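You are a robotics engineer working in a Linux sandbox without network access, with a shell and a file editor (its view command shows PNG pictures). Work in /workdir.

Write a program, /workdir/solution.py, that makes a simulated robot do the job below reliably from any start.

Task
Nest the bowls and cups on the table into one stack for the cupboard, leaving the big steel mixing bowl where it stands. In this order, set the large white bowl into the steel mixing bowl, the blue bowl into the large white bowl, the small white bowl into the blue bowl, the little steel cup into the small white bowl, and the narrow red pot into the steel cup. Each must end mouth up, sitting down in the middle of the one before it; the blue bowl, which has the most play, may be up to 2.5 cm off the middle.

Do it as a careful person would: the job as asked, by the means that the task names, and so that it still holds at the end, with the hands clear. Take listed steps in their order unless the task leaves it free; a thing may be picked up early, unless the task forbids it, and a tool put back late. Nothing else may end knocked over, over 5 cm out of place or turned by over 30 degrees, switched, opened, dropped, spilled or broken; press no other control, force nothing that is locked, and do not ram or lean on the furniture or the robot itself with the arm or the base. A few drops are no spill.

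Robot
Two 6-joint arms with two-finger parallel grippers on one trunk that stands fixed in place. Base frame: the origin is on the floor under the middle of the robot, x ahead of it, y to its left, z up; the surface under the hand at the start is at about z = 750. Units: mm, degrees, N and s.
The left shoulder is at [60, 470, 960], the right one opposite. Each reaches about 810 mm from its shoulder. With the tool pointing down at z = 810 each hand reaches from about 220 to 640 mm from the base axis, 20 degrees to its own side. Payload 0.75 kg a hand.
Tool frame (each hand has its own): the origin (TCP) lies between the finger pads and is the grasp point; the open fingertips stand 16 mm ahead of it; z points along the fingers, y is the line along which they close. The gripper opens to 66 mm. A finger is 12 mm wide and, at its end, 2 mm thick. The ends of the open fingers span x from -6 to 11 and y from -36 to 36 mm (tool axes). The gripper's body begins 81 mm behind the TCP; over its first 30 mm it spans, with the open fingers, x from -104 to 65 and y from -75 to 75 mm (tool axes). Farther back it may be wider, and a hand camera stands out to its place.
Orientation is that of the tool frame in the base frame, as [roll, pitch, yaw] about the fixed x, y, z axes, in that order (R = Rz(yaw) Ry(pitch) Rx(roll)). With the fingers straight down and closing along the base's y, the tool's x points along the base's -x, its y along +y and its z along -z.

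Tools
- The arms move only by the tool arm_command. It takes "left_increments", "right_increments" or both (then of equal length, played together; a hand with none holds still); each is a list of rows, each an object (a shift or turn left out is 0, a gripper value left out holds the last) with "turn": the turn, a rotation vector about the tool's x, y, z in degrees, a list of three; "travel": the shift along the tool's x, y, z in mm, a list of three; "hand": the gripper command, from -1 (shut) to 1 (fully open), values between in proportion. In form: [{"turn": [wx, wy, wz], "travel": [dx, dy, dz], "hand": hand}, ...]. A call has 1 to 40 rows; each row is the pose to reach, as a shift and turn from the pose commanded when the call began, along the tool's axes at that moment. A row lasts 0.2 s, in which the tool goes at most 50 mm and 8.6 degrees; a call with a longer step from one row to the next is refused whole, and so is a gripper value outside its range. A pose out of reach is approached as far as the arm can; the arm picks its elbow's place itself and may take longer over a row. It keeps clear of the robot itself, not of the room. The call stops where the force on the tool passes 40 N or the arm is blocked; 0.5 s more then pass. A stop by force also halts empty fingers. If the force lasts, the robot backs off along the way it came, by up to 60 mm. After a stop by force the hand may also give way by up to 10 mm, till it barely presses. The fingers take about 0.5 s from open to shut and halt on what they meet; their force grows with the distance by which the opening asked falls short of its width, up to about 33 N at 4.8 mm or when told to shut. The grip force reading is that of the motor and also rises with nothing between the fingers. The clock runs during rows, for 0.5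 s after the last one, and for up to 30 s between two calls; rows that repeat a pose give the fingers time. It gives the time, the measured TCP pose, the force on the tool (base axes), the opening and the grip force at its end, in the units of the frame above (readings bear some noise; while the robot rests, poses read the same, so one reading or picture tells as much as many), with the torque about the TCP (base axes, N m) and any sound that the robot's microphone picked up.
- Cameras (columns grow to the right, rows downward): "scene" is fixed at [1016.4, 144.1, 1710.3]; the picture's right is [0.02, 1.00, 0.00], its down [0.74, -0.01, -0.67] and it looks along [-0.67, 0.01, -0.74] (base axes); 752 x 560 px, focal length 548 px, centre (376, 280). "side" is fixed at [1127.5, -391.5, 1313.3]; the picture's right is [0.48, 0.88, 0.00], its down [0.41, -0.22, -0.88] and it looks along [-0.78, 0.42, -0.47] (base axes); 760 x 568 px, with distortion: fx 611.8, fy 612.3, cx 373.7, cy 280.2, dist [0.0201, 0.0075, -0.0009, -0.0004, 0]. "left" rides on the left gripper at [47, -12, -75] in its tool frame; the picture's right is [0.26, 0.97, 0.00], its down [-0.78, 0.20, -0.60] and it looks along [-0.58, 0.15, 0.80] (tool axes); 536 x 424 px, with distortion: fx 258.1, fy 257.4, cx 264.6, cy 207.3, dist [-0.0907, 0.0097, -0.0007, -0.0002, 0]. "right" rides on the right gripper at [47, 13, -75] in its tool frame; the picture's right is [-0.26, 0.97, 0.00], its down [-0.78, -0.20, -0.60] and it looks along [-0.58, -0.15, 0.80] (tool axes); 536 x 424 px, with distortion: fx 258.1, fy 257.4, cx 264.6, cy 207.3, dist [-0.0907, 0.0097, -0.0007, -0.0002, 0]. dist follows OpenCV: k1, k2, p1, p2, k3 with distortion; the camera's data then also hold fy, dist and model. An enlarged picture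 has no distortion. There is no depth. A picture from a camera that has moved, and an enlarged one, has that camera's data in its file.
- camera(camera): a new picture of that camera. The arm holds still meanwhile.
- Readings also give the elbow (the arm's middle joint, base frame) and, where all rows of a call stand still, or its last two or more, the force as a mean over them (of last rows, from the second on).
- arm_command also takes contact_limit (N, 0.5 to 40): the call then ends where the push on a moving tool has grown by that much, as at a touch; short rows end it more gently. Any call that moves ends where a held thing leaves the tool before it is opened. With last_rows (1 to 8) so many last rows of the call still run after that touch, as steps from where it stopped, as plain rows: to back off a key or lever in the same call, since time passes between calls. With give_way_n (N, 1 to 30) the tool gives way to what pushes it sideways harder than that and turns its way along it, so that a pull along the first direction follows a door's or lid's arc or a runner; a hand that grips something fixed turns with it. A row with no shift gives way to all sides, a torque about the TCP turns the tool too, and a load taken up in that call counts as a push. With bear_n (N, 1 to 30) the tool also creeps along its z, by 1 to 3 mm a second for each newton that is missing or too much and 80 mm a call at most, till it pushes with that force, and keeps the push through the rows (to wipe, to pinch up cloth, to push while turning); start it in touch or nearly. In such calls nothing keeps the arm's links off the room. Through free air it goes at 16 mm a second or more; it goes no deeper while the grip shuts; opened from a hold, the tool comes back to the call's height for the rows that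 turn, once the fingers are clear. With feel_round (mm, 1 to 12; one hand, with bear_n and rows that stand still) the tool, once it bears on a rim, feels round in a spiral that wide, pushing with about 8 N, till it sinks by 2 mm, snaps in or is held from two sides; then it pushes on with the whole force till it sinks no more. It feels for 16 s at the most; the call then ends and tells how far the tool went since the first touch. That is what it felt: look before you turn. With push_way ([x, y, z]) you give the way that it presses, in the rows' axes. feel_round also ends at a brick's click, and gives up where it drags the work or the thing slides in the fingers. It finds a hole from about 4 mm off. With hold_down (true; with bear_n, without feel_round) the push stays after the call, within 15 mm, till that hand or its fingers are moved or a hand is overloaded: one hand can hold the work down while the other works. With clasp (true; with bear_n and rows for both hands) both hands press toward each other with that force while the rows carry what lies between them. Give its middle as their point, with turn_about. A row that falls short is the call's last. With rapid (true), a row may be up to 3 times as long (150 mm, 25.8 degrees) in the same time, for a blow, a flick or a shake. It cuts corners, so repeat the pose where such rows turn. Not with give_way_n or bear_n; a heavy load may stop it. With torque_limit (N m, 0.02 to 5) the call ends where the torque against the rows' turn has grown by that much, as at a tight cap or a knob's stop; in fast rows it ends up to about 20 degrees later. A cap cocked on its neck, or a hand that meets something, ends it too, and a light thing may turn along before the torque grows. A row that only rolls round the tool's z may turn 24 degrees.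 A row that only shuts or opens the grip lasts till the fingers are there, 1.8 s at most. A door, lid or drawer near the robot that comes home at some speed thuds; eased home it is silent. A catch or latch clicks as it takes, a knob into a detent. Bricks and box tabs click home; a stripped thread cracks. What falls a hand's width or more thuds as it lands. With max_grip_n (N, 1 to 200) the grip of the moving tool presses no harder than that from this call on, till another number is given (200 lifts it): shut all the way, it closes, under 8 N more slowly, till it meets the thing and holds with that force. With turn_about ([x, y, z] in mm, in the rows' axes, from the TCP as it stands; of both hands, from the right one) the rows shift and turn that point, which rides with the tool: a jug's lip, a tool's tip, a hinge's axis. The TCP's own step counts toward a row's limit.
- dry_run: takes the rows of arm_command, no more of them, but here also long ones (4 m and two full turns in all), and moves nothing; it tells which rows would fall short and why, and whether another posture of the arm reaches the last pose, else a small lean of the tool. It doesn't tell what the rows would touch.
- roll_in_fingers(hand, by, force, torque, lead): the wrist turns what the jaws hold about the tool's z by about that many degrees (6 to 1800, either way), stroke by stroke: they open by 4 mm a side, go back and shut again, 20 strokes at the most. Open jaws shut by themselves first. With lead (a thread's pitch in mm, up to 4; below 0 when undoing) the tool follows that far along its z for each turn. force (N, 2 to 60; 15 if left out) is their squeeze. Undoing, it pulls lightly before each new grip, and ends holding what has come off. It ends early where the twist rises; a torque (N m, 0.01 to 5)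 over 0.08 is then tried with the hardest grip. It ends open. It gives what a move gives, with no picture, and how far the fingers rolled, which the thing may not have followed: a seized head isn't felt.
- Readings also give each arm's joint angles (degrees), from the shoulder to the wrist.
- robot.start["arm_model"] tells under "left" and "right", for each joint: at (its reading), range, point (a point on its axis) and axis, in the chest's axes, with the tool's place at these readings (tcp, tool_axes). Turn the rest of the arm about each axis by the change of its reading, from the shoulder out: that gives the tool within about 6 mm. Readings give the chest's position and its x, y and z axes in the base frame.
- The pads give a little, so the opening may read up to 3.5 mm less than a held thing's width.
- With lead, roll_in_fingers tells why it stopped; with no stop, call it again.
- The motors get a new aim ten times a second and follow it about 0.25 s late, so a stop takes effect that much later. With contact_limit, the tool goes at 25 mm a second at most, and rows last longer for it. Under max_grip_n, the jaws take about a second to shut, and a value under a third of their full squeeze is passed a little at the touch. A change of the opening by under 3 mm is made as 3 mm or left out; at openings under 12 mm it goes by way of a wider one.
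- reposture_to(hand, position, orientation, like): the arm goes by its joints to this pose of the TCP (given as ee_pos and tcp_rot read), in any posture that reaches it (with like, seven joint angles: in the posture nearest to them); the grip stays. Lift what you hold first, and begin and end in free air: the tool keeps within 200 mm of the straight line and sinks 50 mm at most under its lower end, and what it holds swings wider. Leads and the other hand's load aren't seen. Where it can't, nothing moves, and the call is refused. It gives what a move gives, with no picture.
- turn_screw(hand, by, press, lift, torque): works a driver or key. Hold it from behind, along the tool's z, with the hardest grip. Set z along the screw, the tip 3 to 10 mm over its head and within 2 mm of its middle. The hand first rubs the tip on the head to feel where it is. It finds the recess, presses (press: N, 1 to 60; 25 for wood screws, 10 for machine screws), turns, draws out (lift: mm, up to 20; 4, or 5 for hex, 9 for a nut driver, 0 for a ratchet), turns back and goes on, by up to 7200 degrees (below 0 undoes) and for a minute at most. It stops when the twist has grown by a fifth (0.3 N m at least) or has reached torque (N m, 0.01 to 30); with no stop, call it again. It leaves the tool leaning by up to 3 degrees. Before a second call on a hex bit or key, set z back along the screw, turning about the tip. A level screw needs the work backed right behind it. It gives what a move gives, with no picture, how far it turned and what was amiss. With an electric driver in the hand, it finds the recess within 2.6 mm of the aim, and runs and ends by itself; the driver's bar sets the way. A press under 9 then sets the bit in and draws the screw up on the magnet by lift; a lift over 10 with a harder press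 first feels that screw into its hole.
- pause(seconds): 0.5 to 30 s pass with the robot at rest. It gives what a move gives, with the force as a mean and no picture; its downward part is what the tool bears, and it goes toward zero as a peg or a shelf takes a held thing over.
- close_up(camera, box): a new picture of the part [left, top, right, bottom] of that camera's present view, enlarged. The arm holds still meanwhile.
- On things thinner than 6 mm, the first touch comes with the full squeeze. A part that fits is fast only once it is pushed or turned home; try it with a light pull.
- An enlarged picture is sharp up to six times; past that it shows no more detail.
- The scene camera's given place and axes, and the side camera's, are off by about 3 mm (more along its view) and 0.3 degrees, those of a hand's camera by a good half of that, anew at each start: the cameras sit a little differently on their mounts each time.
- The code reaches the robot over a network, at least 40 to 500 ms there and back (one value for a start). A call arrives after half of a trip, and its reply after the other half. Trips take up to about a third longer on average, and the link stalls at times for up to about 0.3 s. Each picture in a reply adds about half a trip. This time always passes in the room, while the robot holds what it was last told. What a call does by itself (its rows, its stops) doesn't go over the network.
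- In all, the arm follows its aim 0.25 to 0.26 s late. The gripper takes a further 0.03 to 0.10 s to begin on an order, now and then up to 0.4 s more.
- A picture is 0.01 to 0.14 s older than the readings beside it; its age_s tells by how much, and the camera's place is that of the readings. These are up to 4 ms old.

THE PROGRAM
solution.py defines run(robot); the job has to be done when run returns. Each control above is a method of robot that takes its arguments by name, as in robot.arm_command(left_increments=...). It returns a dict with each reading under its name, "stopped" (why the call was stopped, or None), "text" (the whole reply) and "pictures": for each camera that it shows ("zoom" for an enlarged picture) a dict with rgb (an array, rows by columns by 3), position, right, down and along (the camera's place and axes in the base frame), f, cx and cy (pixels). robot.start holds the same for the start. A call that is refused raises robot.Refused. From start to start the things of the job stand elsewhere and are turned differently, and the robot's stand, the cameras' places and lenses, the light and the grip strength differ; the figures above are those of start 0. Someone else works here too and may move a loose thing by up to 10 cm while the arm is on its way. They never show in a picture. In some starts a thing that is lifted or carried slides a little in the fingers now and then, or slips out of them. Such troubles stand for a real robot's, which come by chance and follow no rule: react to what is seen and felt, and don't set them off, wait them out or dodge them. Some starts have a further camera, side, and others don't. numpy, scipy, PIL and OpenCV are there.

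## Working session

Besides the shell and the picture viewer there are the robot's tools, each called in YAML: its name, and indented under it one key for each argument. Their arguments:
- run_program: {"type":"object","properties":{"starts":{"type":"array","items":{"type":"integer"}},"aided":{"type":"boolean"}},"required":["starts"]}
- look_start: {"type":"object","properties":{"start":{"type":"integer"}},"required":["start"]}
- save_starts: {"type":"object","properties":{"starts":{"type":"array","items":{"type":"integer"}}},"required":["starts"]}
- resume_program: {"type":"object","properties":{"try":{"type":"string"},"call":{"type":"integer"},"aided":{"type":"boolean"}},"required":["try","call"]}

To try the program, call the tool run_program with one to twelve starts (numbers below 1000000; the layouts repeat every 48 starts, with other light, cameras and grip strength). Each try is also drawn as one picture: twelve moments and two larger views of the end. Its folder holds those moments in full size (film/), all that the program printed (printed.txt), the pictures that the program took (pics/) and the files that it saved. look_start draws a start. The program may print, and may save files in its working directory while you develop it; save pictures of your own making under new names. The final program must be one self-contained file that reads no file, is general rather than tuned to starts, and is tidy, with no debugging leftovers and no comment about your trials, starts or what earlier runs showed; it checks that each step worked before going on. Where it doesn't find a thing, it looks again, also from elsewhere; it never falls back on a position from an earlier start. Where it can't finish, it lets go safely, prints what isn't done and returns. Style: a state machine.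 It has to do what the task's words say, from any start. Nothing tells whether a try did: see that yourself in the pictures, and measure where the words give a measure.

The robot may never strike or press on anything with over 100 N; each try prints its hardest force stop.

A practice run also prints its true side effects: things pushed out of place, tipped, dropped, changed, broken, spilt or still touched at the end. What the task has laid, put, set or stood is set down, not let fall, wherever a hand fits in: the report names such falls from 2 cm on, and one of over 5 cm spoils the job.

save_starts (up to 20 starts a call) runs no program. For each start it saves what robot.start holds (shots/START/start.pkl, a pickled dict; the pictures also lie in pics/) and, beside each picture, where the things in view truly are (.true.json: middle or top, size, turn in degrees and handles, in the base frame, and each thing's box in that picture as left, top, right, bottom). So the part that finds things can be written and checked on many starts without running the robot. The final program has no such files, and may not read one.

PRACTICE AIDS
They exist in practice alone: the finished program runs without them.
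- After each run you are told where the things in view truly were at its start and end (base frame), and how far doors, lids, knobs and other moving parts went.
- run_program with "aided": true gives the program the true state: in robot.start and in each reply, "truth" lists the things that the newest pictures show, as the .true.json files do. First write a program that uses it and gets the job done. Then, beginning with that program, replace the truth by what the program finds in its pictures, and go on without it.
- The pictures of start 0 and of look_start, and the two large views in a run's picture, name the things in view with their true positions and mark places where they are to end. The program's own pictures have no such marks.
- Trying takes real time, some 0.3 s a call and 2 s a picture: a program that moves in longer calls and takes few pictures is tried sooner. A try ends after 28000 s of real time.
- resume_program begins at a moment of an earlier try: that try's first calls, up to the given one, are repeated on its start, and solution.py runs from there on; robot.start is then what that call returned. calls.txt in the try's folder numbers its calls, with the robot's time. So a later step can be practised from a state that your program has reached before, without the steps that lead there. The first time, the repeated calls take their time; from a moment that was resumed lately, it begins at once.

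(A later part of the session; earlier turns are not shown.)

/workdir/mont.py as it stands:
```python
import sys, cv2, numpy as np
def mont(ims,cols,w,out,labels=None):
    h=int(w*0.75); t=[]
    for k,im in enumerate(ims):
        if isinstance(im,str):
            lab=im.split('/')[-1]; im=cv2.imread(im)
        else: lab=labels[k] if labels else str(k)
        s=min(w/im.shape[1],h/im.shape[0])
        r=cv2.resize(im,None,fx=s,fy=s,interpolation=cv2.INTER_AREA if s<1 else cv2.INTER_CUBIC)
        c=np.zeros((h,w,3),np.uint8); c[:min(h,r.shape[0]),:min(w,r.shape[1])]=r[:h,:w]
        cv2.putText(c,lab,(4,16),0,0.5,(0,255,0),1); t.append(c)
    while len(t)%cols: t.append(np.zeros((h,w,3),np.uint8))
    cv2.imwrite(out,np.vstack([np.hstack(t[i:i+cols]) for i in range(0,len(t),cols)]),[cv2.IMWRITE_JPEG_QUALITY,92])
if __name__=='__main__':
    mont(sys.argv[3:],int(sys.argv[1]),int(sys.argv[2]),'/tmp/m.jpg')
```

View /workdir/runs/039_start356/film.png

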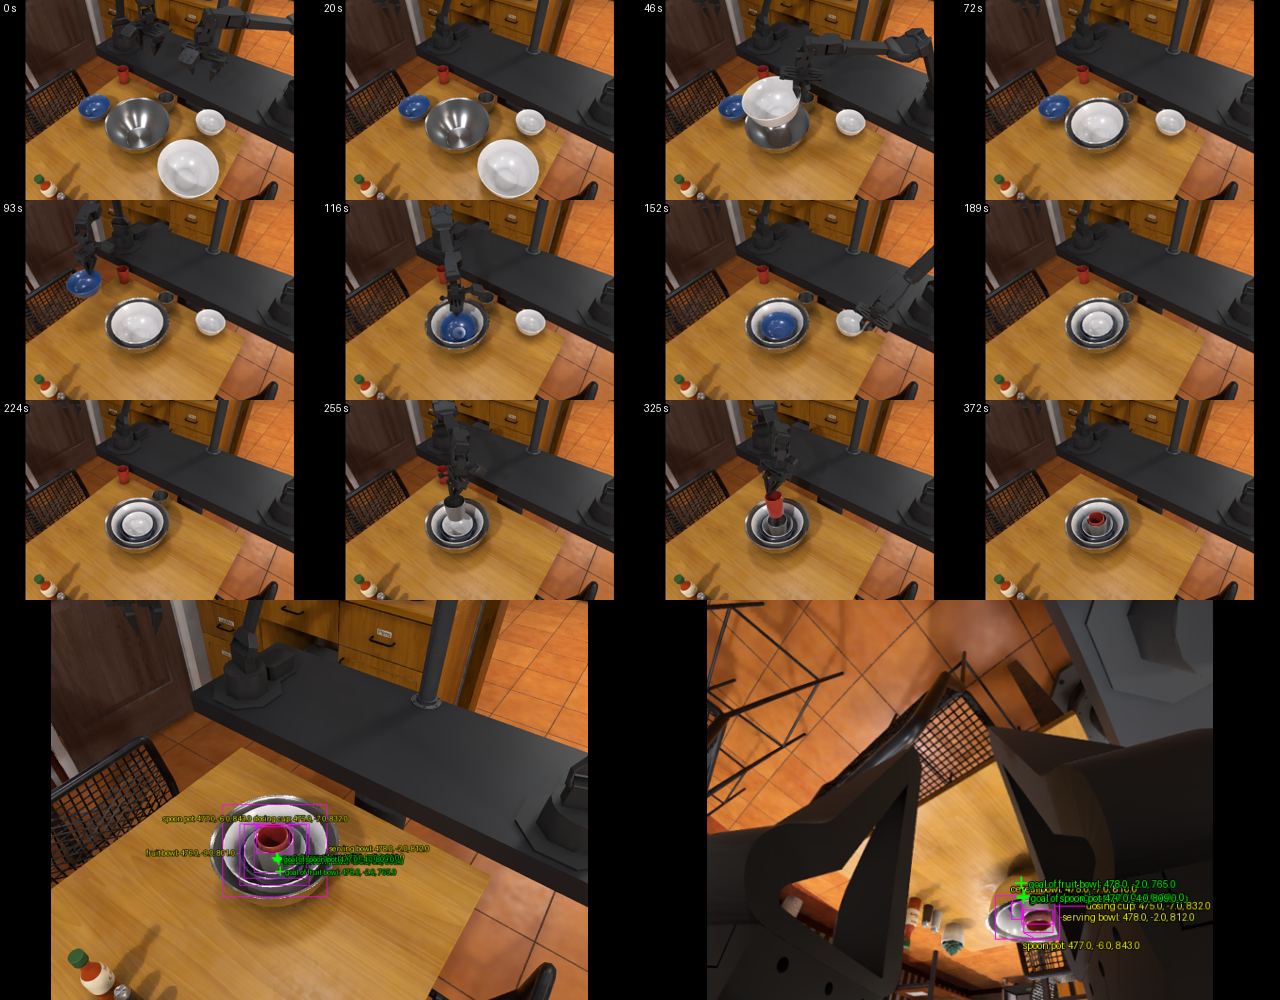

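```bash
cd /workdir && ls runs/039_start356 runs/039_start356/film; ls runs/039_start356/pics | tail -5; python3 mont.py 5 380 $(for d in runs/039_*; do ls $d/pics/*zoom*.png | tail -1; done)
```

```text
runs/039_start356:
calls.txt
film
film.png
pics
printed.txt
solution.py

runs/039_start356/film:
00_0s.png
01_20s.png
02_46s.png
03_72s.png
04_93s.png
05_116s.png
06_152s.png
07_189s.png
08_224s.png
09_255s.png
10_325s.png
11_372s.png
202_right.png
208_scene.json
208_scene.png
209_zoom.json
209_zoom.png
```

View /tmp/m.jpg

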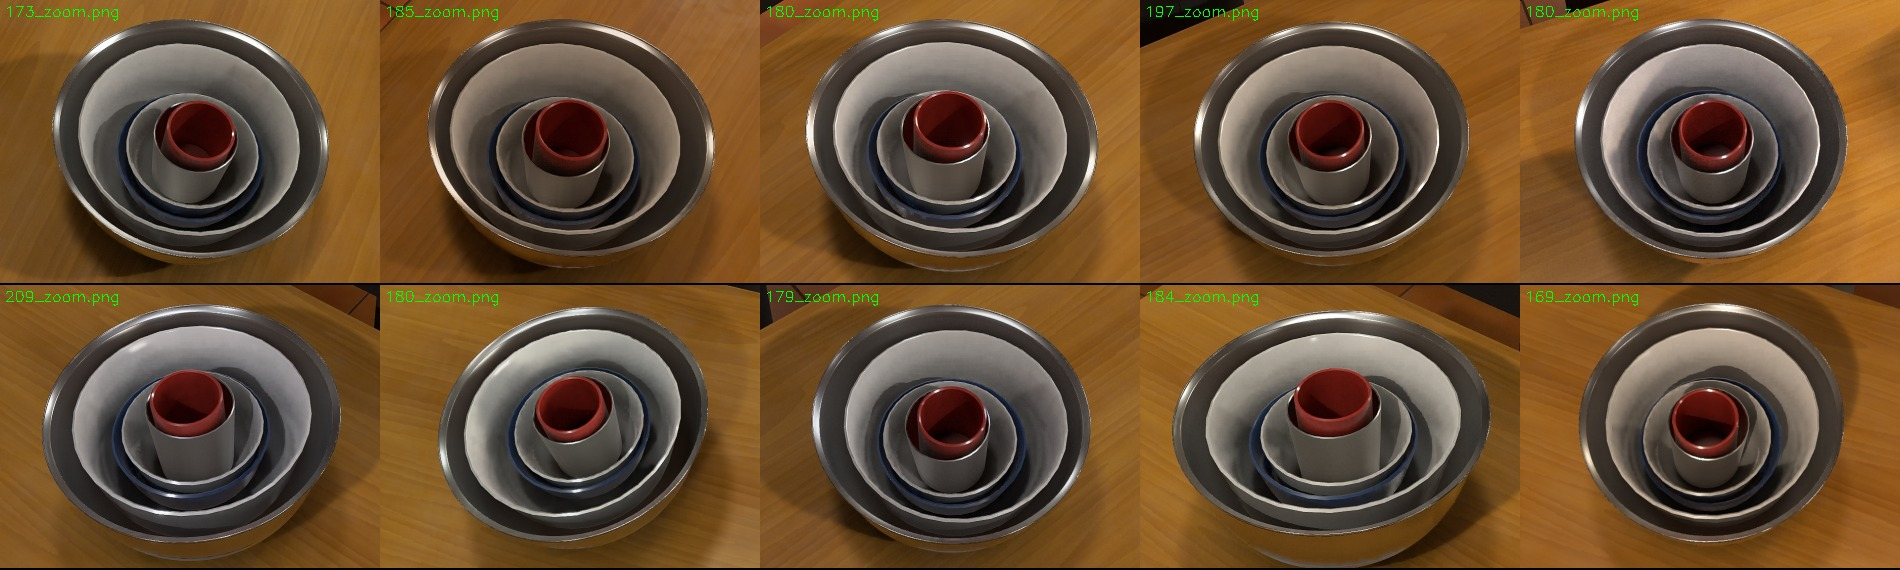

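run_program:
  starts: [960,1009,1058,1108,1158,1207,1257,1306,1356,1405,1455,1529]

```text
start 960: the program ran to its end; ended at 302 s after 149 calls; force stops 0; side effects: none; picture: runs/040_start960/film.png
truly, at the start (base frame, mm): serving bowl middle [520.0, 210.0, 808.0], turned -90.0 degrees; mixing bowl top [480.0, -50.0, 754.0], turned -90.0 degrees; fruit bowl middle [500.0, -300.0, 786.0], turned -90.0 degrees; serving bowl top [520.0, 210.0, 761.0], turned -90.0 degrees; cereal bowl middle [262.0, 144.0, 785.0], turned -94.0 degrees; fruit bowl top [500.0, -300.0, 761.0], turned -90.0 degrees; dosing cup middle [268.0, -131.0, 788.0], turned 14.0 degrees; bowl top [262.0, 144.0, 761.0], turned -94.0 degrees; spoon pot middle [280.0, -368.0, 793.0], turned -77.0 degrees; grinder cup top [268.0, -131.0, 754.0], turned 14.0 degrees; steel mixing bowl middle [480.0, -50.0, 812.0], turned -90.0 degrees
truly, at the end (base frame, mm): serving bowl middle [481.0, -47.0, 812.0], turned -109.0 degrees; mixing bowl top [480.0, -50.0, 754.0], turned -90.0 degrees; fruit bowl middle [481.0, -43.0, 801.0], turned -80.0 degrees; serving bowl top [481.0, -47.0, 765.0], turned -109.0 degrees; cereal bowl middle [483.0, -43.0, 810.0], turned -126.0 degrees; fruit bowl top [481.0, -43.0, 776.0], turned -80.0 degrees; dosing cup middle [483.0, -43.0, 832.0], turned -27.0 degrees; bowl top [483.0, -43.0, 787.0], turned -126.0 degrees; spoon pot middle [484.0, -43.0, 844.0], turned 41.0 degrees; grinder cup top [483.0, -42.0, 798.0], turned -27.0 degrees
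Done: all five are nested in the steel mixing bowl

start 1009: the program ran to its end; ended at 317 s after 143 calls; force stops 0; side effects: none; picture: runs/040_start1009/film.png
truly, at the start (base frame, mm): serving bowl middle [520.0, 310.0, 808.0], turned -90.0 degrees; mixing bowl top [480.0, 50.0, 754.0], turned -90.0 degrees; fruit bowl middle [500.0, -200.0, 786.0], turned -90.0 degrees; serving bowl top [520.0, 310.0, 761.0], turned -90.0 degrees; cereal bowl middle [262.0, 263.0, 785.0], turned -97.0 degrees; fruit bowl top [500.0, -200.0, 761.0], turned -90.0 degrees; dosing cup middle [285.0, 51.0, 788.0], turned -8.0 degrees; bowl top [262.0, 263.0, 761.0], turned -97.0 degrees; spoon pot middle [236.0, -63.0, 793.0], turned 132.0 degrees; grinder cup top [285.0, 51.0, 754.0], turned -8.0 degrees; steel mixing bowl middle [480.0, 50.0, 812.0], turned -90.0 degrees
truly, at the end (base frame, mm): serving bowl middle [480.0, 48.0, 812.0], turned -104.0 degrees; fruit bowl middle [485.0, 53.0, 801.0], turned -72.0 degrees; cereal bowl middle [486.0, 50.0, 810.0], turned 143.0 degrees; dosing cup middle [486.0, 50.0, 832.0], turned 30.0 degrees; spoon pot middle [487.0, 50.0, 844.0], turned -142.0 degrees
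Done: all five are nested in the steel mixing bowl

start 1058: the program ran to its end; ended at 295 s after 146 calls; force stops 0; side effects: none; picture: runs/040_start1058/film.png
truly, at the start (base frame, mm): serving bowl middle [520.0, 310.0, 808.0], turned -90.0 degrees; mixing bowl top [480.0, 50.0, 754.0], turned -90.0 degrees; fruit bowl middle [500.0, -200.0, 786.0], turned -90.0 degrees; serving bowl top [520.0, 310.0, 761.0], turned -90.0 degrees; cereal bowl middle [253.0, 284.0, 785.0], turned 91.0 degrees; fruit bowl top [500.0, -200.0, 761.0], turned -90.0 degrees; dosing cup middle [281.0, -36.0, 788.0], turned 176.0 degrees; bowl top [253.0, 284.0, 761.0], turned 91.0 degrees; spoon pot middle [251.0, -270.0, 793.0], turned 154.0 degrees; grinder cup top [281.0, -36.0, 754.0], turned 176.0 degrees; steel mixing bowl middle [480.0, 50.0, 812.0], turned -90.0 degrees
truly, at the end (base frame, mm): serving bowl middle [481.0, 49.0, 812.0], turned -108.0 degrees; fruit bowl middle [489.0, 47.0, 801.0], turned -76.0 degrees; cereal bowl middle [487.0, 48.0, 810.0], turned -30.0 degrees; fruit bowl top [489.0, 47.0, 776.0], turned -76.0 degrees; dosing cup middle [487.0, 48.0, 832.0], turned -152.0 degrees; bowl top [487.0, 48.0, 787.0], turned -30.0 degrees; spoon pot middle [489.0, 48.0, 843.0], turned -60.0 degrees; grinder cup top [488.0, 50.0, 798.0], turned -152.0 degrees
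Done: all five are nested in the steel mixing bowl

start 1108: the program ran to its end; ended at 370 s after 168 calls; force stops 0; side effects: none; picture: runs/040_start1108/film.png
truly, at the start (base frame, mm): serving bowl middle [520.0, 210.0, 808.0], turned -90.0 degrees; mixing bowl top [480.0, -50.0, 754.0], turned -90.0 degrees; fruit bowl middle [500.0, -300.0, 786.0], turned -90.0 degrees; serving bowl top [520.0, 210.0, 761.0], turned -90.0 degrees; cereal bowl middle [300.0, 160.0, 785.0], turned -90.0 degrees; fruit bowl top [500.0, -300.0, 761.0], turned -90.0 degrees; dosing cup middle [271.0, -40.0, 788.0], turned -70.0 degrees; bowl top [300.0, 160.0, 761.0], turned -90.0 degrees; spoon pot middle [256.0, -148.0, 793.0], turned 151.0 degrees; grinder cup top [271.0, -40.0, 754.0], turned -70.0 degrees; steel mixing bowl middle [480.0, -50.0, 812.0], turned -90.0 degrees
truly, at the end (base frame, mm): serving bowl middle [482.0, -48.0, 812.0], turned -108.0 degrees; mixing bowl top [480.0, -50.0, 754.0], turned -90.0 degrees; fruit bowl middle [474.0, -48.0, 801.0], turned -84.0 degrees; serving bowl top [482.0, -48.0, 765.0], turned -108.0 degrees; cereal bowl middle [474.0, -47.0, 810.0], turned -108.0 degrees; fruit bowl top [474.0, -48.0, 776.0], turned -84.0 degrees; dosing cup middle [474.0, -47.0, 832.0], turned -149.0 degrees; bowl top [474.0, -47.0, 787.0], turned -108.0 degrees; spoon pot middle [476.0, -47.0, 844.0], turned -136.0 degrees; grinder cup top [475.0, -46.0, 798.0], turned -149.0 degrees
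lift: stopped in row 8 (right hand): the held thing left the tool; the commanded pose is now the measured one
Done: all five are nested in the steel mixing bowl

start 1158: the program ran to its end; ended at 357 s after 153 calls; force stops 0; side effects: none; picture: runs/040_start1158/film.png
truly, at the start (base frame, mm): serving bowl middle [520.0, 260.0, 808.0], turned -90.0 degrees; mixing bowl top [480.0, 0.0, 754.0], turned -90.0 degrees; fruit bowl middle [500.0, -250.0, 786.0], turned -90.0 degrees; serving bowl top [520.0, 260.0, 761.0], turned -90.0 degrees; cereal bowl middle [259.0, 323.0, 785.0], turned -84.0 degrees; fruit bowl top [500.0, -250.0, 761.0], turned -90.0 degrees; dosing cup middle [250.0, -91.0, 788.0], turned -164.0 degrees; bowl top [259.0, 323.0, 761.0], turned -84.0 degrees; spoon pot middle [252.0, -344.0, 793.0], turned 91.0 degrees; grinder cup top [250.0, -91.0, 754.0], turned -164.0 degrees; steel mixing bowl middle [480.0, 0.0, 812.0], turned -90.0 degrees
truly, at the end (base frame, mm): serving bowl middle [481.0, -3.0, 812.0], turned -108.0 degrees; mixing bowl top [480.0, 0.0, 754.0], turned -90.0 degrees; fruit bowl middle [485.0, 1.0, 801.0], turned -71.0 degrees; serving bowl top [481.0, -3.0, 765.0], turned -108.0 degrees; cereal bowl middle [483.0, 3.0, 810.0], turned 151.0 degrees; fruit bowl top [485.0, 1.0, 776.0], turned -71.0 degrees; dosing cup middle [482.0, 3.0, 832.0], turned -142.0 degrees; bowl top [483.0, 3.0, 787.0], turned 151.0 degrees; spoon pot middle [483.0, 2.0, 843.0], turned -133.0 degrees; grinder cup top [483.0, 2.0, 798.0], turned -142.0 degrees
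Done: all five are nested in the steel mixing bowl

start 1207: the program ran to its end; ended at 299 s after 153 calls; force stops 0; side effects: none; picture: runs/040_start1207/film.png
truly, at the start (base frame, mm): serving bowl middle [520.0, 260.0, 808.0], turned -90.0 degrees; mixing bowl top [480.0, 0.0, 754.0], turned -90.0 degrees; fruit bowl middle [500.0, -250.0, 786.0], turned -90.0 degrees; serving bowl top [520.0, 260.0, 761.0], turned -90.0 degrees; cereal bowl middle [267.0, 233.0, 785.0], turned -92.0 degrees; fruit bowl top [500.0, -250.0, 761.0], turned -90.0 degrees; dosing cup middle [266.0, 39.0, 788.0], turned 18.0 degrees; bowl top [267.0, 233.0, 761.0], turned -92.0 degrees; spoon pot middle [253.0, -156.0, 793.0], turned 60.0 degrees; grinder cup top [266.0, 39.0, 754.0], turned 18.0 degrees; steel mixing bowl middle [480.0, 0.0, 812.0], turned -90.0 degrees
truly, at the end (base frame, mm): serving bowl middle [478.0, -2.0, 812.0], turned -108.0 degrees; fruit bowl middle [480.0, -3.0, 801.0], turned -72.0 degrees; serving bowl top [478.0, -2.0, 765.0], turned -108.0 degrees; cereal bowl middle [481.0, -2.0, 810.0], turned -66.0 degrees; fruit bowl top [480.0, -3.0, 776.0], turned -72.0 degrees; dosing cup middle [480.0, -1.0, 832.0], turned 36.0 degrees; bowl top [481.0, -2.0, 787.0], turned -66.0 degrees; spoon pot middle [481.0, -2.0, 843.0], turned 89.0 degrees; grinder cup top [481.0, -3.0, 798.0], turned 36.0 degrees
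Done: all five are nested in the steel mixing bowl

start 1257: the program ran to its end; ended at 391 s after 181 calls; force stops 0; side effects: none; picture: runs/040_start1257/film.png
truly, at the start (base frame, mm): serving bowl middle [520.0, 260.0, 808.0], turned -90.0 degrees; mixing bowl top [480.0, 0.0, 754.0], turned -90.0 degrees; fruit bowl middle [500.0, -250.0, 786.0], turned -90.0 degrees; serving bowl top [520.0, 260.0, 761.0], turned -90.0 degrees; cereal bowl middle [253.0, 183.0, 785.0], turned -13.0 degrees; fruit bowl top [500.0, -250.0, 761.0], turned -90.0 degrees; dosing cup middle [239.0, 39.0, 788.0], turned 169.0 degrees; bowl top [253.0, 183.0, 761.0], turned -13.0 degrees; spoon pot middle [245.0, -330.0, 793.0], turned 64.0 degrees; grinder cup top [239.0, 39.0, 754.0], turned 169.0 degrees; steel mixing bowl middle [480.0, 0.0, 812.0], turned -90.0 degrees
truly, at the end (base frame, mm): serving bowl middle [479.0, 1.0, 812.0], turned -108.0 degrees; fruit bowl middle [478.0, 0.0, 801.0], turned -73.0 degrees; cereal bowl middle [477.0, 3.0, 810.0], turned -173.0 degrees; dosing cup middle [477.0, 3.0, 832.0], turned -23.0 degrees; bowl top [477.0, 3.0, 787.0], turned -173.0 degrees; spoon pot middle [478.0, 4.0, 843.0], turned -164.0 degrees; grinder cup top [478.0, 5.0, 798.0], turned -23.0 degrees
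lift: stopped in row 12 (right hand): the held thing left the tool; the commanded pose is now the measured one
approach: the steel cup is not where it was
Done: all five are nested in the steel mixing bowl

start 1306: the program ran to its end; ended at 337 s after 171 calls; force stops 1, the hardest at 40 N; side effects: none; picture: runs/040_start1306/film.png
truly, at the start (base frame, mm): serving bowl middle [570.0, 260.0, 808.0], turned -90.0 degrees; mixing bowl top [530.0, 0.0, 754.0], turned -90.0 degrees; fruit bowl middle [550.0, -250.0, 786.0], turned -90.0 degrees; serving bowl top [570.0, 260.0, 761.0], turned -90.0 degrees; cereal bowl middle [301.0, 215.0, 785.0], turned 8.0 degrees; fruit bowl top [550.0, -250.0, 761.0], turned -90.0 degrees; dosing cup middle [303.0, -39.0, 788.0], turned -57.0 degrees; bowl top [301.0, 215.0, 761.0], turned 8.0 degrees; spoon pot middle [329.0, -210.0, 793.0], turned 70.0 degrees; grinder cup top [303.0, -39.0, 754.0], turned -57.0 degrees; steel mixing bowl middle [530.0, 0.0, 812.0], turned -90.0 degrees
truly, at the end (base frame, mm): serving bowl middle [530.0, -1.0, 812.0], turned -100.0 degrees; fruit bowl middle [537.0, -8.0, 801.0], turned -76.0 degrees; cereal bowl middle [538.0, -6.0, 810.0], turned 12.0 degrees; fruit bowl top [537.0, -8.0, 776.0], turned -76.0 degrees; dosing cup middle [538.0, -6.0, 832.0], turned -92.0 degrees; bowl top [538.0, -6.0, 787.0], turned 12.0 degrees; spoon pot middle [540.0, -6.0, 843.0], turned -153.0 degrees; grinder cup top [539.0, -5.0, 798.0], turned -92.0 degrees
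lift: stopped in row 8 (right hand): the held thing left the tool; the commanded pose is now the measured one
inspect: stopped in row 4 (right hand): the force on the tool passed its limit at 40 N (the readings are from after the stop); the commanded pose is now the measured one
Done: all five are nested in the steel mixing bowl

start 1356: the program ran to its end; ended at 347 s after 156 calls; force stops 0; side effects: none; picture: runs/040_start1356/film.png
truly, at the start (base frame, mm): serving bowl middle [570.0, 260.0, 808.0], turned -90.0 degrees; mixing bowl top [530.0, 0.0, 754.0], turned -90.0 degrees; fruit bowl middle [550.0, -250.0, 786.0], turned -90.0 degrees; serving bowl top [570.0, 260.0, 761.0], turned -90.0 degrees; cereal bowl middle [350.0, 210.0, 785.0], turned -90.0 degrees; fruit bowl top [550.0, -250.0, 761.0], turned -90.0 degrees; dosing cup middle [305.0, -179.0, 788.0], turned -128.0 degrees; bowl top [350.0, 210.0, 761.0], turned -90.0 degrees; spoon pot middle [316.0, -306.0, 793.0], turned -29.0 degrees; grinder cup top [305.0, -179.0, 754.0], turned -128.0 degrees; steel mixing bowl middle [530.0, 0.0, 812.0], turned -90.0 degrees
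truly, at the end (base frame, mm): serving bowl middle [531.0, -2.0, 812.0], turned -101.0 degrees; fruit bowl middle [535.0, -9.0, 801.0], turned -78.0 degrees; cereal bowl middle [537.0, -9.0, 810.0], turned 163.0 degrees; dosing cup middle [537.0, -9.0, 832.0], turned 14.0 degrees; bowl top [537.0, -9.0, 787.0], turned 163.0 degrees; spoon pot middle [539.0, -9.0, 843.0], turned 129.0 degrees; grinder cup top [538.0, -8.0, 798.0], turned 14.0 degrees
lower: the stack or the load has shifted
Done: all five are nested in the steel mixing bowl

start 1405: the program ran to its end; ended at 281 s after 161 calls; force stops 0; side effects: none; picture: runs/040_start1405/film.png
truly, at the start (base frame, mm): serving bowl middle [520.0, 210.0, 808.0], turned -90.0 degrees; mixing bowl top [480.0, -50.0, 754.0], turned -90.0 degrees; fruit bowl middle [500.0, -300.0, 786.0], turned -90.0 degrees; serving bowl top [520.0, 210.0, 761.0], turned -90.0 degrees; cereal bowl middle [260.0, 133.0, 785.0], turned 95.0 degrees; fruit bowl top [500.0, -300.0, 761.0], turned -90.0 degrees; dosing cup middle [269.0, -81.0, 788.0], turned 115.0 degrees; bowl top [260.0, 133.0, 761.0], turned 95.0 degrees; spoon pot middle [246.0, -270.0, 793.0], turned -120.0 degrees; grinder cup top [269.0, -81.0, 754.0], turned 115.0 degrees; steel mixing bowl middle [480.0, -50.0, 812.0], turned -90.0 degrees
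truly, at the end (base frame, mm): serving bowl middle [479.0, -52.0, 812.0], turned -108.0 degrees; mixing bowl top [481.0, -50.0, 754.0], turned -91.0 degrees; fruit bowl middle [476.0, -54.0, 801.0], turned -80.0 degrees; serving bowl top [479.0, -52.0, 765.0], turned -108.0 degrees; cereal bowl middle [478.0, -55.0, 810.0], turned 67.0 degrees; fruit bowl top [476.0, -54.0, 776.0], turned -80.0 degrees; dosing cup middle [478.0, -55.0, 832.0], turned 67.0 degrees; bowl top [478.0, -55.0, 787.0], turned 67.0 degrees; spoon pot middle [479.0, -55.0, 843.0], turned -2.0 degrees; grinder cup top [478.0, -54.0, 798.0], turned 67.0 degrees
approach: the red pot is not where it was
Done: all five are nested in the steel mixing bowl

start 1455: the program ran to its end; ended at 285 s after 142 calls; force stops 0; side effects: none; picture: runs/040_start1455/film.png
truly, at the start (base frame, mm): serving bowl middle [520.0, 310.0, 808.0], turned -90.0 degrees; mixing bowl top [480.0, 50.0, 754.0], turned -90.0 degrees; fruit bowl middle [500.0, -200.0, 786.0], turned -90.0 degrees; serving bowl top [520.0, 310.0, 761.0], turned -90.0 degrees; cereal bowl middle [300.0, 260.0, 785.0], turned -90.0 degrees; fruit bowl top [500.0, -200.0, 761.0], turned -90.0 degrees; dosing cup middle [251.0, 102.0, 788.0], turned 163.0 degrees; bowl top [300.0, 260.0, 761.0], turned -90.0 degrees; spoon pot middle [279.0, -45.0, 793.0], turned -49.0 degrees; grinder cup top [251.0, 102.0, 754.0], turned 163.0 degrees; steel mixing bowl middle [480.0, 50.0, 812.0], turned -90.0 degrees
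truly, at the end (base frame, mm): serving bowl middle [482.0, 49.0, 812.0], turned -131.0 degrees; fruit bowl middle [488.0, 51.0, 801.0], turned -71.0 degrees; cereal bowl middle [488.0, 50.0, 810.0], turned -61.0 degrees; dosing cup middle [487.0, 50.0, 832.0], turned -141.0 degrees; spoon pot middle [489.0, 49.0, 843.0], turned -17.0 degrees
Done: all five are nested in the steel mixing bowl

start 1529: the program ran to its end; ended at 346 s after 159 calls; force stops 0; side effects: none; picture: runs/040_start1529/film.png
truly, at the start (base frame, mm): serving bowl middle [470.0, 260.0, 808.0], turned -90.0 degrees; mixing bowl top [430.0, 0.0, 754.0], turned -90.0 degrees; fruit bowl middle [450.0, -250.0, 786.0], turned -90.0 degrees; serving bowl top [470.0, 260.0, 761.0], turned -90.0 degrees; cereal bowl middle [243.0, 228.0, 785.0], turned -179.0 degrees; fruit bowl top [450.0, -250.0, 761.0], turned -90.0 degrees; dosing cup middle [215.0, -43.0, 788.0], turned 162.0 degrees; bowl top [243.0, 228.0, 761.0], turned -179.0 degrees; spoon pot middle [211.0, -314.0, 793.0], turned -91.0 degrees; grinder cup top [215.0, -43.0, 754.0], turned 162.0 degrees; steel mixing bowl middle [430.0, 0.0, 812.0], turned -90.0 degrees
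truly, at the end (base frame, mm): serving bowl middle [430.0, -3.0, 812.0], turned -116.0 degrees; fruit bowl middle [431.0, -6.0, 801.0], turned -72.0 degrees; serving bowl top [430.0, -3.0, 765.0], turned -116.0 degrees; cereal bowl middle [432.0, -2.0, 810.0], turned 35.0 degrees; fruit bowl top [431.0, -6.0, 776.0], turned -72.0 degrees; dosing cup middle [431.0, -2.0, 832.0], turned 89.0 degrees; bowl top [432.0, -2.0, 787.0], turned 35.0 degrees; spoon pot middle [433.0, -2.0, 843.0], turned 27.0 degrees; grinder cup top [434.0, 0.0, 798.0], turned 89.0 degrees
approach: the red pot is not where it was
Done: all five are nested in the steel mixing bowl
```

```bash
cd /workdir && for s in 1306 1257 1108; do echo "## $s"; grep -n -B3 -A1 "pause" runs/040_start$s/calls.txt | cut -d: -f2- | cut -d- -f2- | tr '\n' ';'; echo; done; python3 - <<'EOF'
import cv2,numpy as np
ims=[cv2.imread(f'/workdir/runs/040_start{s}/film.png')[:600] for s in (1306,1257)]
cv2.imwrite('/tmp/f.png',np.vstack(ims))
EOF
python3 mont.py 6 310 $(for d in runs/040_*; do ls $d/pics/*zoom*.png | tail -1; done)
```

```text
## 1306
101 199.4 s arm_command;102 199.5 s camera;103 202.5 s arm_command;104 204.1 s pause;105 205.3 s arm_command;-;135 263.4 s arm_command;136 266.2 s arm_command;137 267.5 s arm_command;138 269.1 s pause;139 270.3 s arm_command;
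## 1257
77 154.5 s arm_command;78 154.7 s camera;79 158.0 s arm_command;80 159.8 s pause;81 161.1 s arm_command;-;123 258.4 s close_up;124 268.6 s arm_command;125 268.9 s camera;126 271.3 s pause;127 278.9 s arm_command;
## 1108
131 289.4 s arm_command;132 289.8 s camera;133 293.1 s arm_command;134 295.0 s pause;135 297.0 s arm_command;
```

View /tmp/f.png

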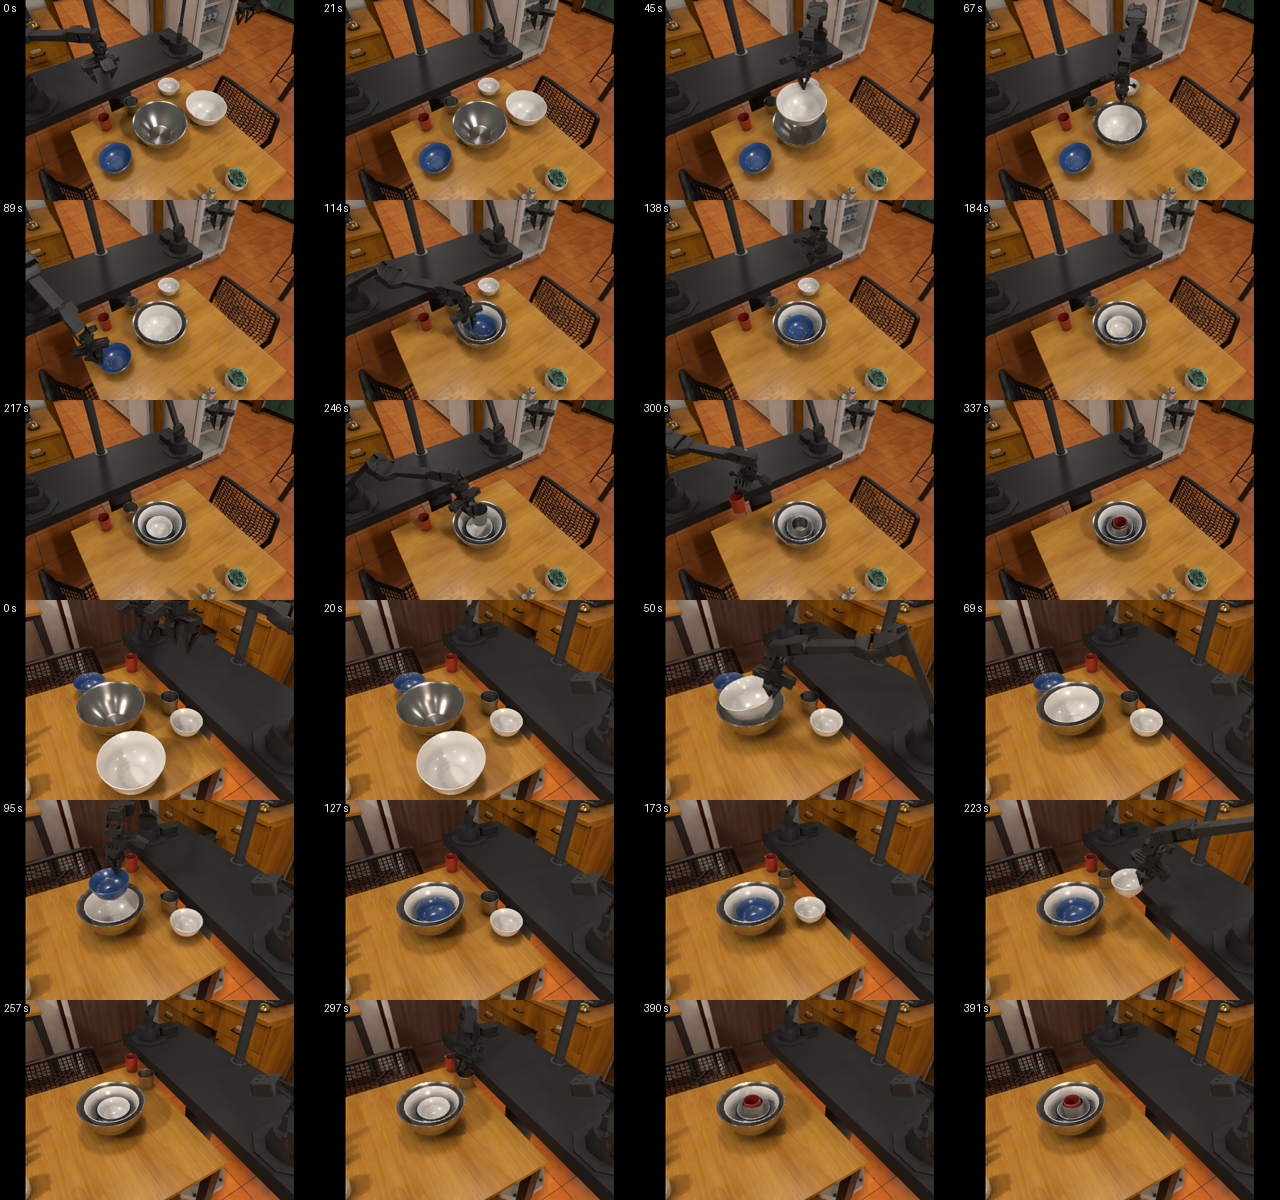

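View /tmp/m.jpg

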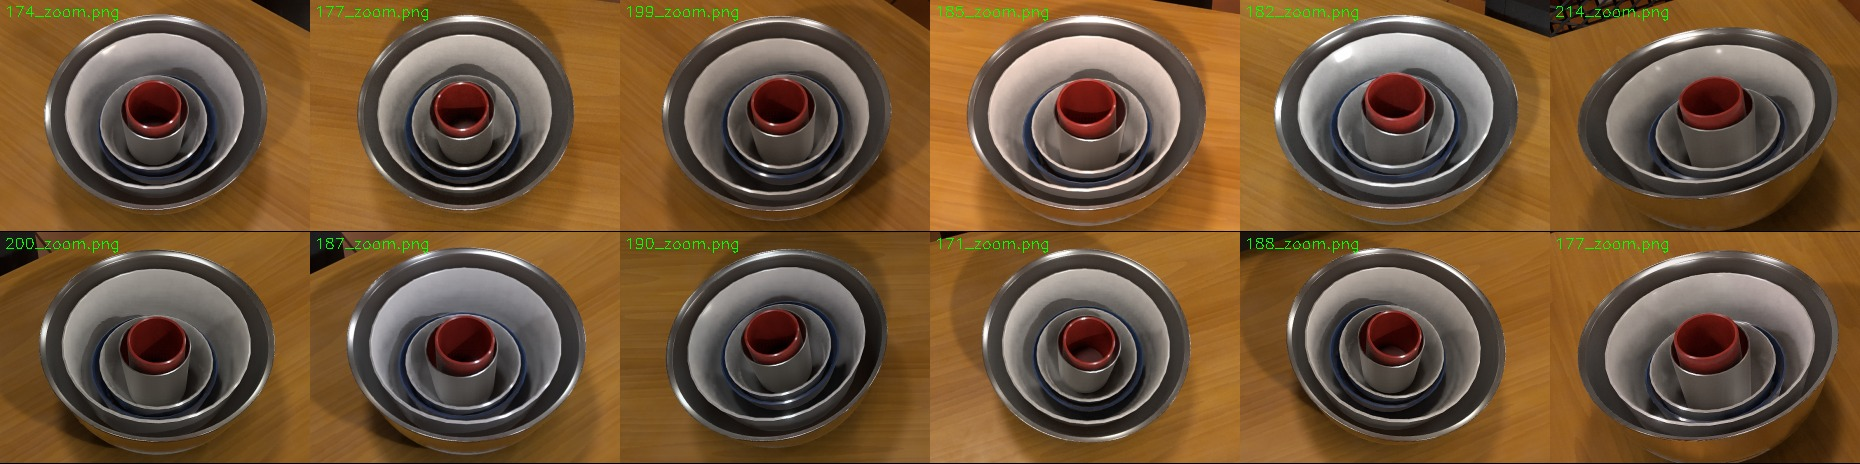

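```bash
cd /workdir && ls runs/040_start1257/pics/*.png | sed 's/.*\///' | awk -F_ '$1>=76 && $1<=112' | tr '\n' ' '; sed -n 66,90p runs/040_start1257/calls.txt | tr '\n' ';'
```

```text
078_right.png 079_zoom.png 081_right.png 088_scene.png 089_zoom.png 092_right.png 094_right.png 096_right.png 099_right.png 108_scene.png 109_zoom.png 110_scene.png 111_side.png 112_zoom.png 66 117.8 s arm_command;67 119.8 s arm_command;68 126.9 s arm_command;69 127.2 s camera;70 128.1 s close_up;71 144.7 s arm_command;72 144.9 s camera;73 148.8 s arm_command;74 149.0 s camera;75 152.1 s arm_command;76 152.4 s camera;77 154.5 s arm_command;78 154.7 s camera;79 158.0 s arm_command;80 159.8 s pause;81 161.1 s arm_command;82 164.1 s arm_command;83 172.9 s arm_command;84 173.9 s reposture_to;85 174.1 s camera;86 175.5 s close_up;87 176.3 s camera;88 177.6 s camera;89 179.2 s close_up;90 179.8 s camera;
```

```bash
cd /workdir/runs/040_start1257/pics && python3 ../../../mont.py 3 520 088_scene.png 092_right.png 094_right.png 096_right.png 099_right.png 108_scene.png
```

```text
(no output)
```

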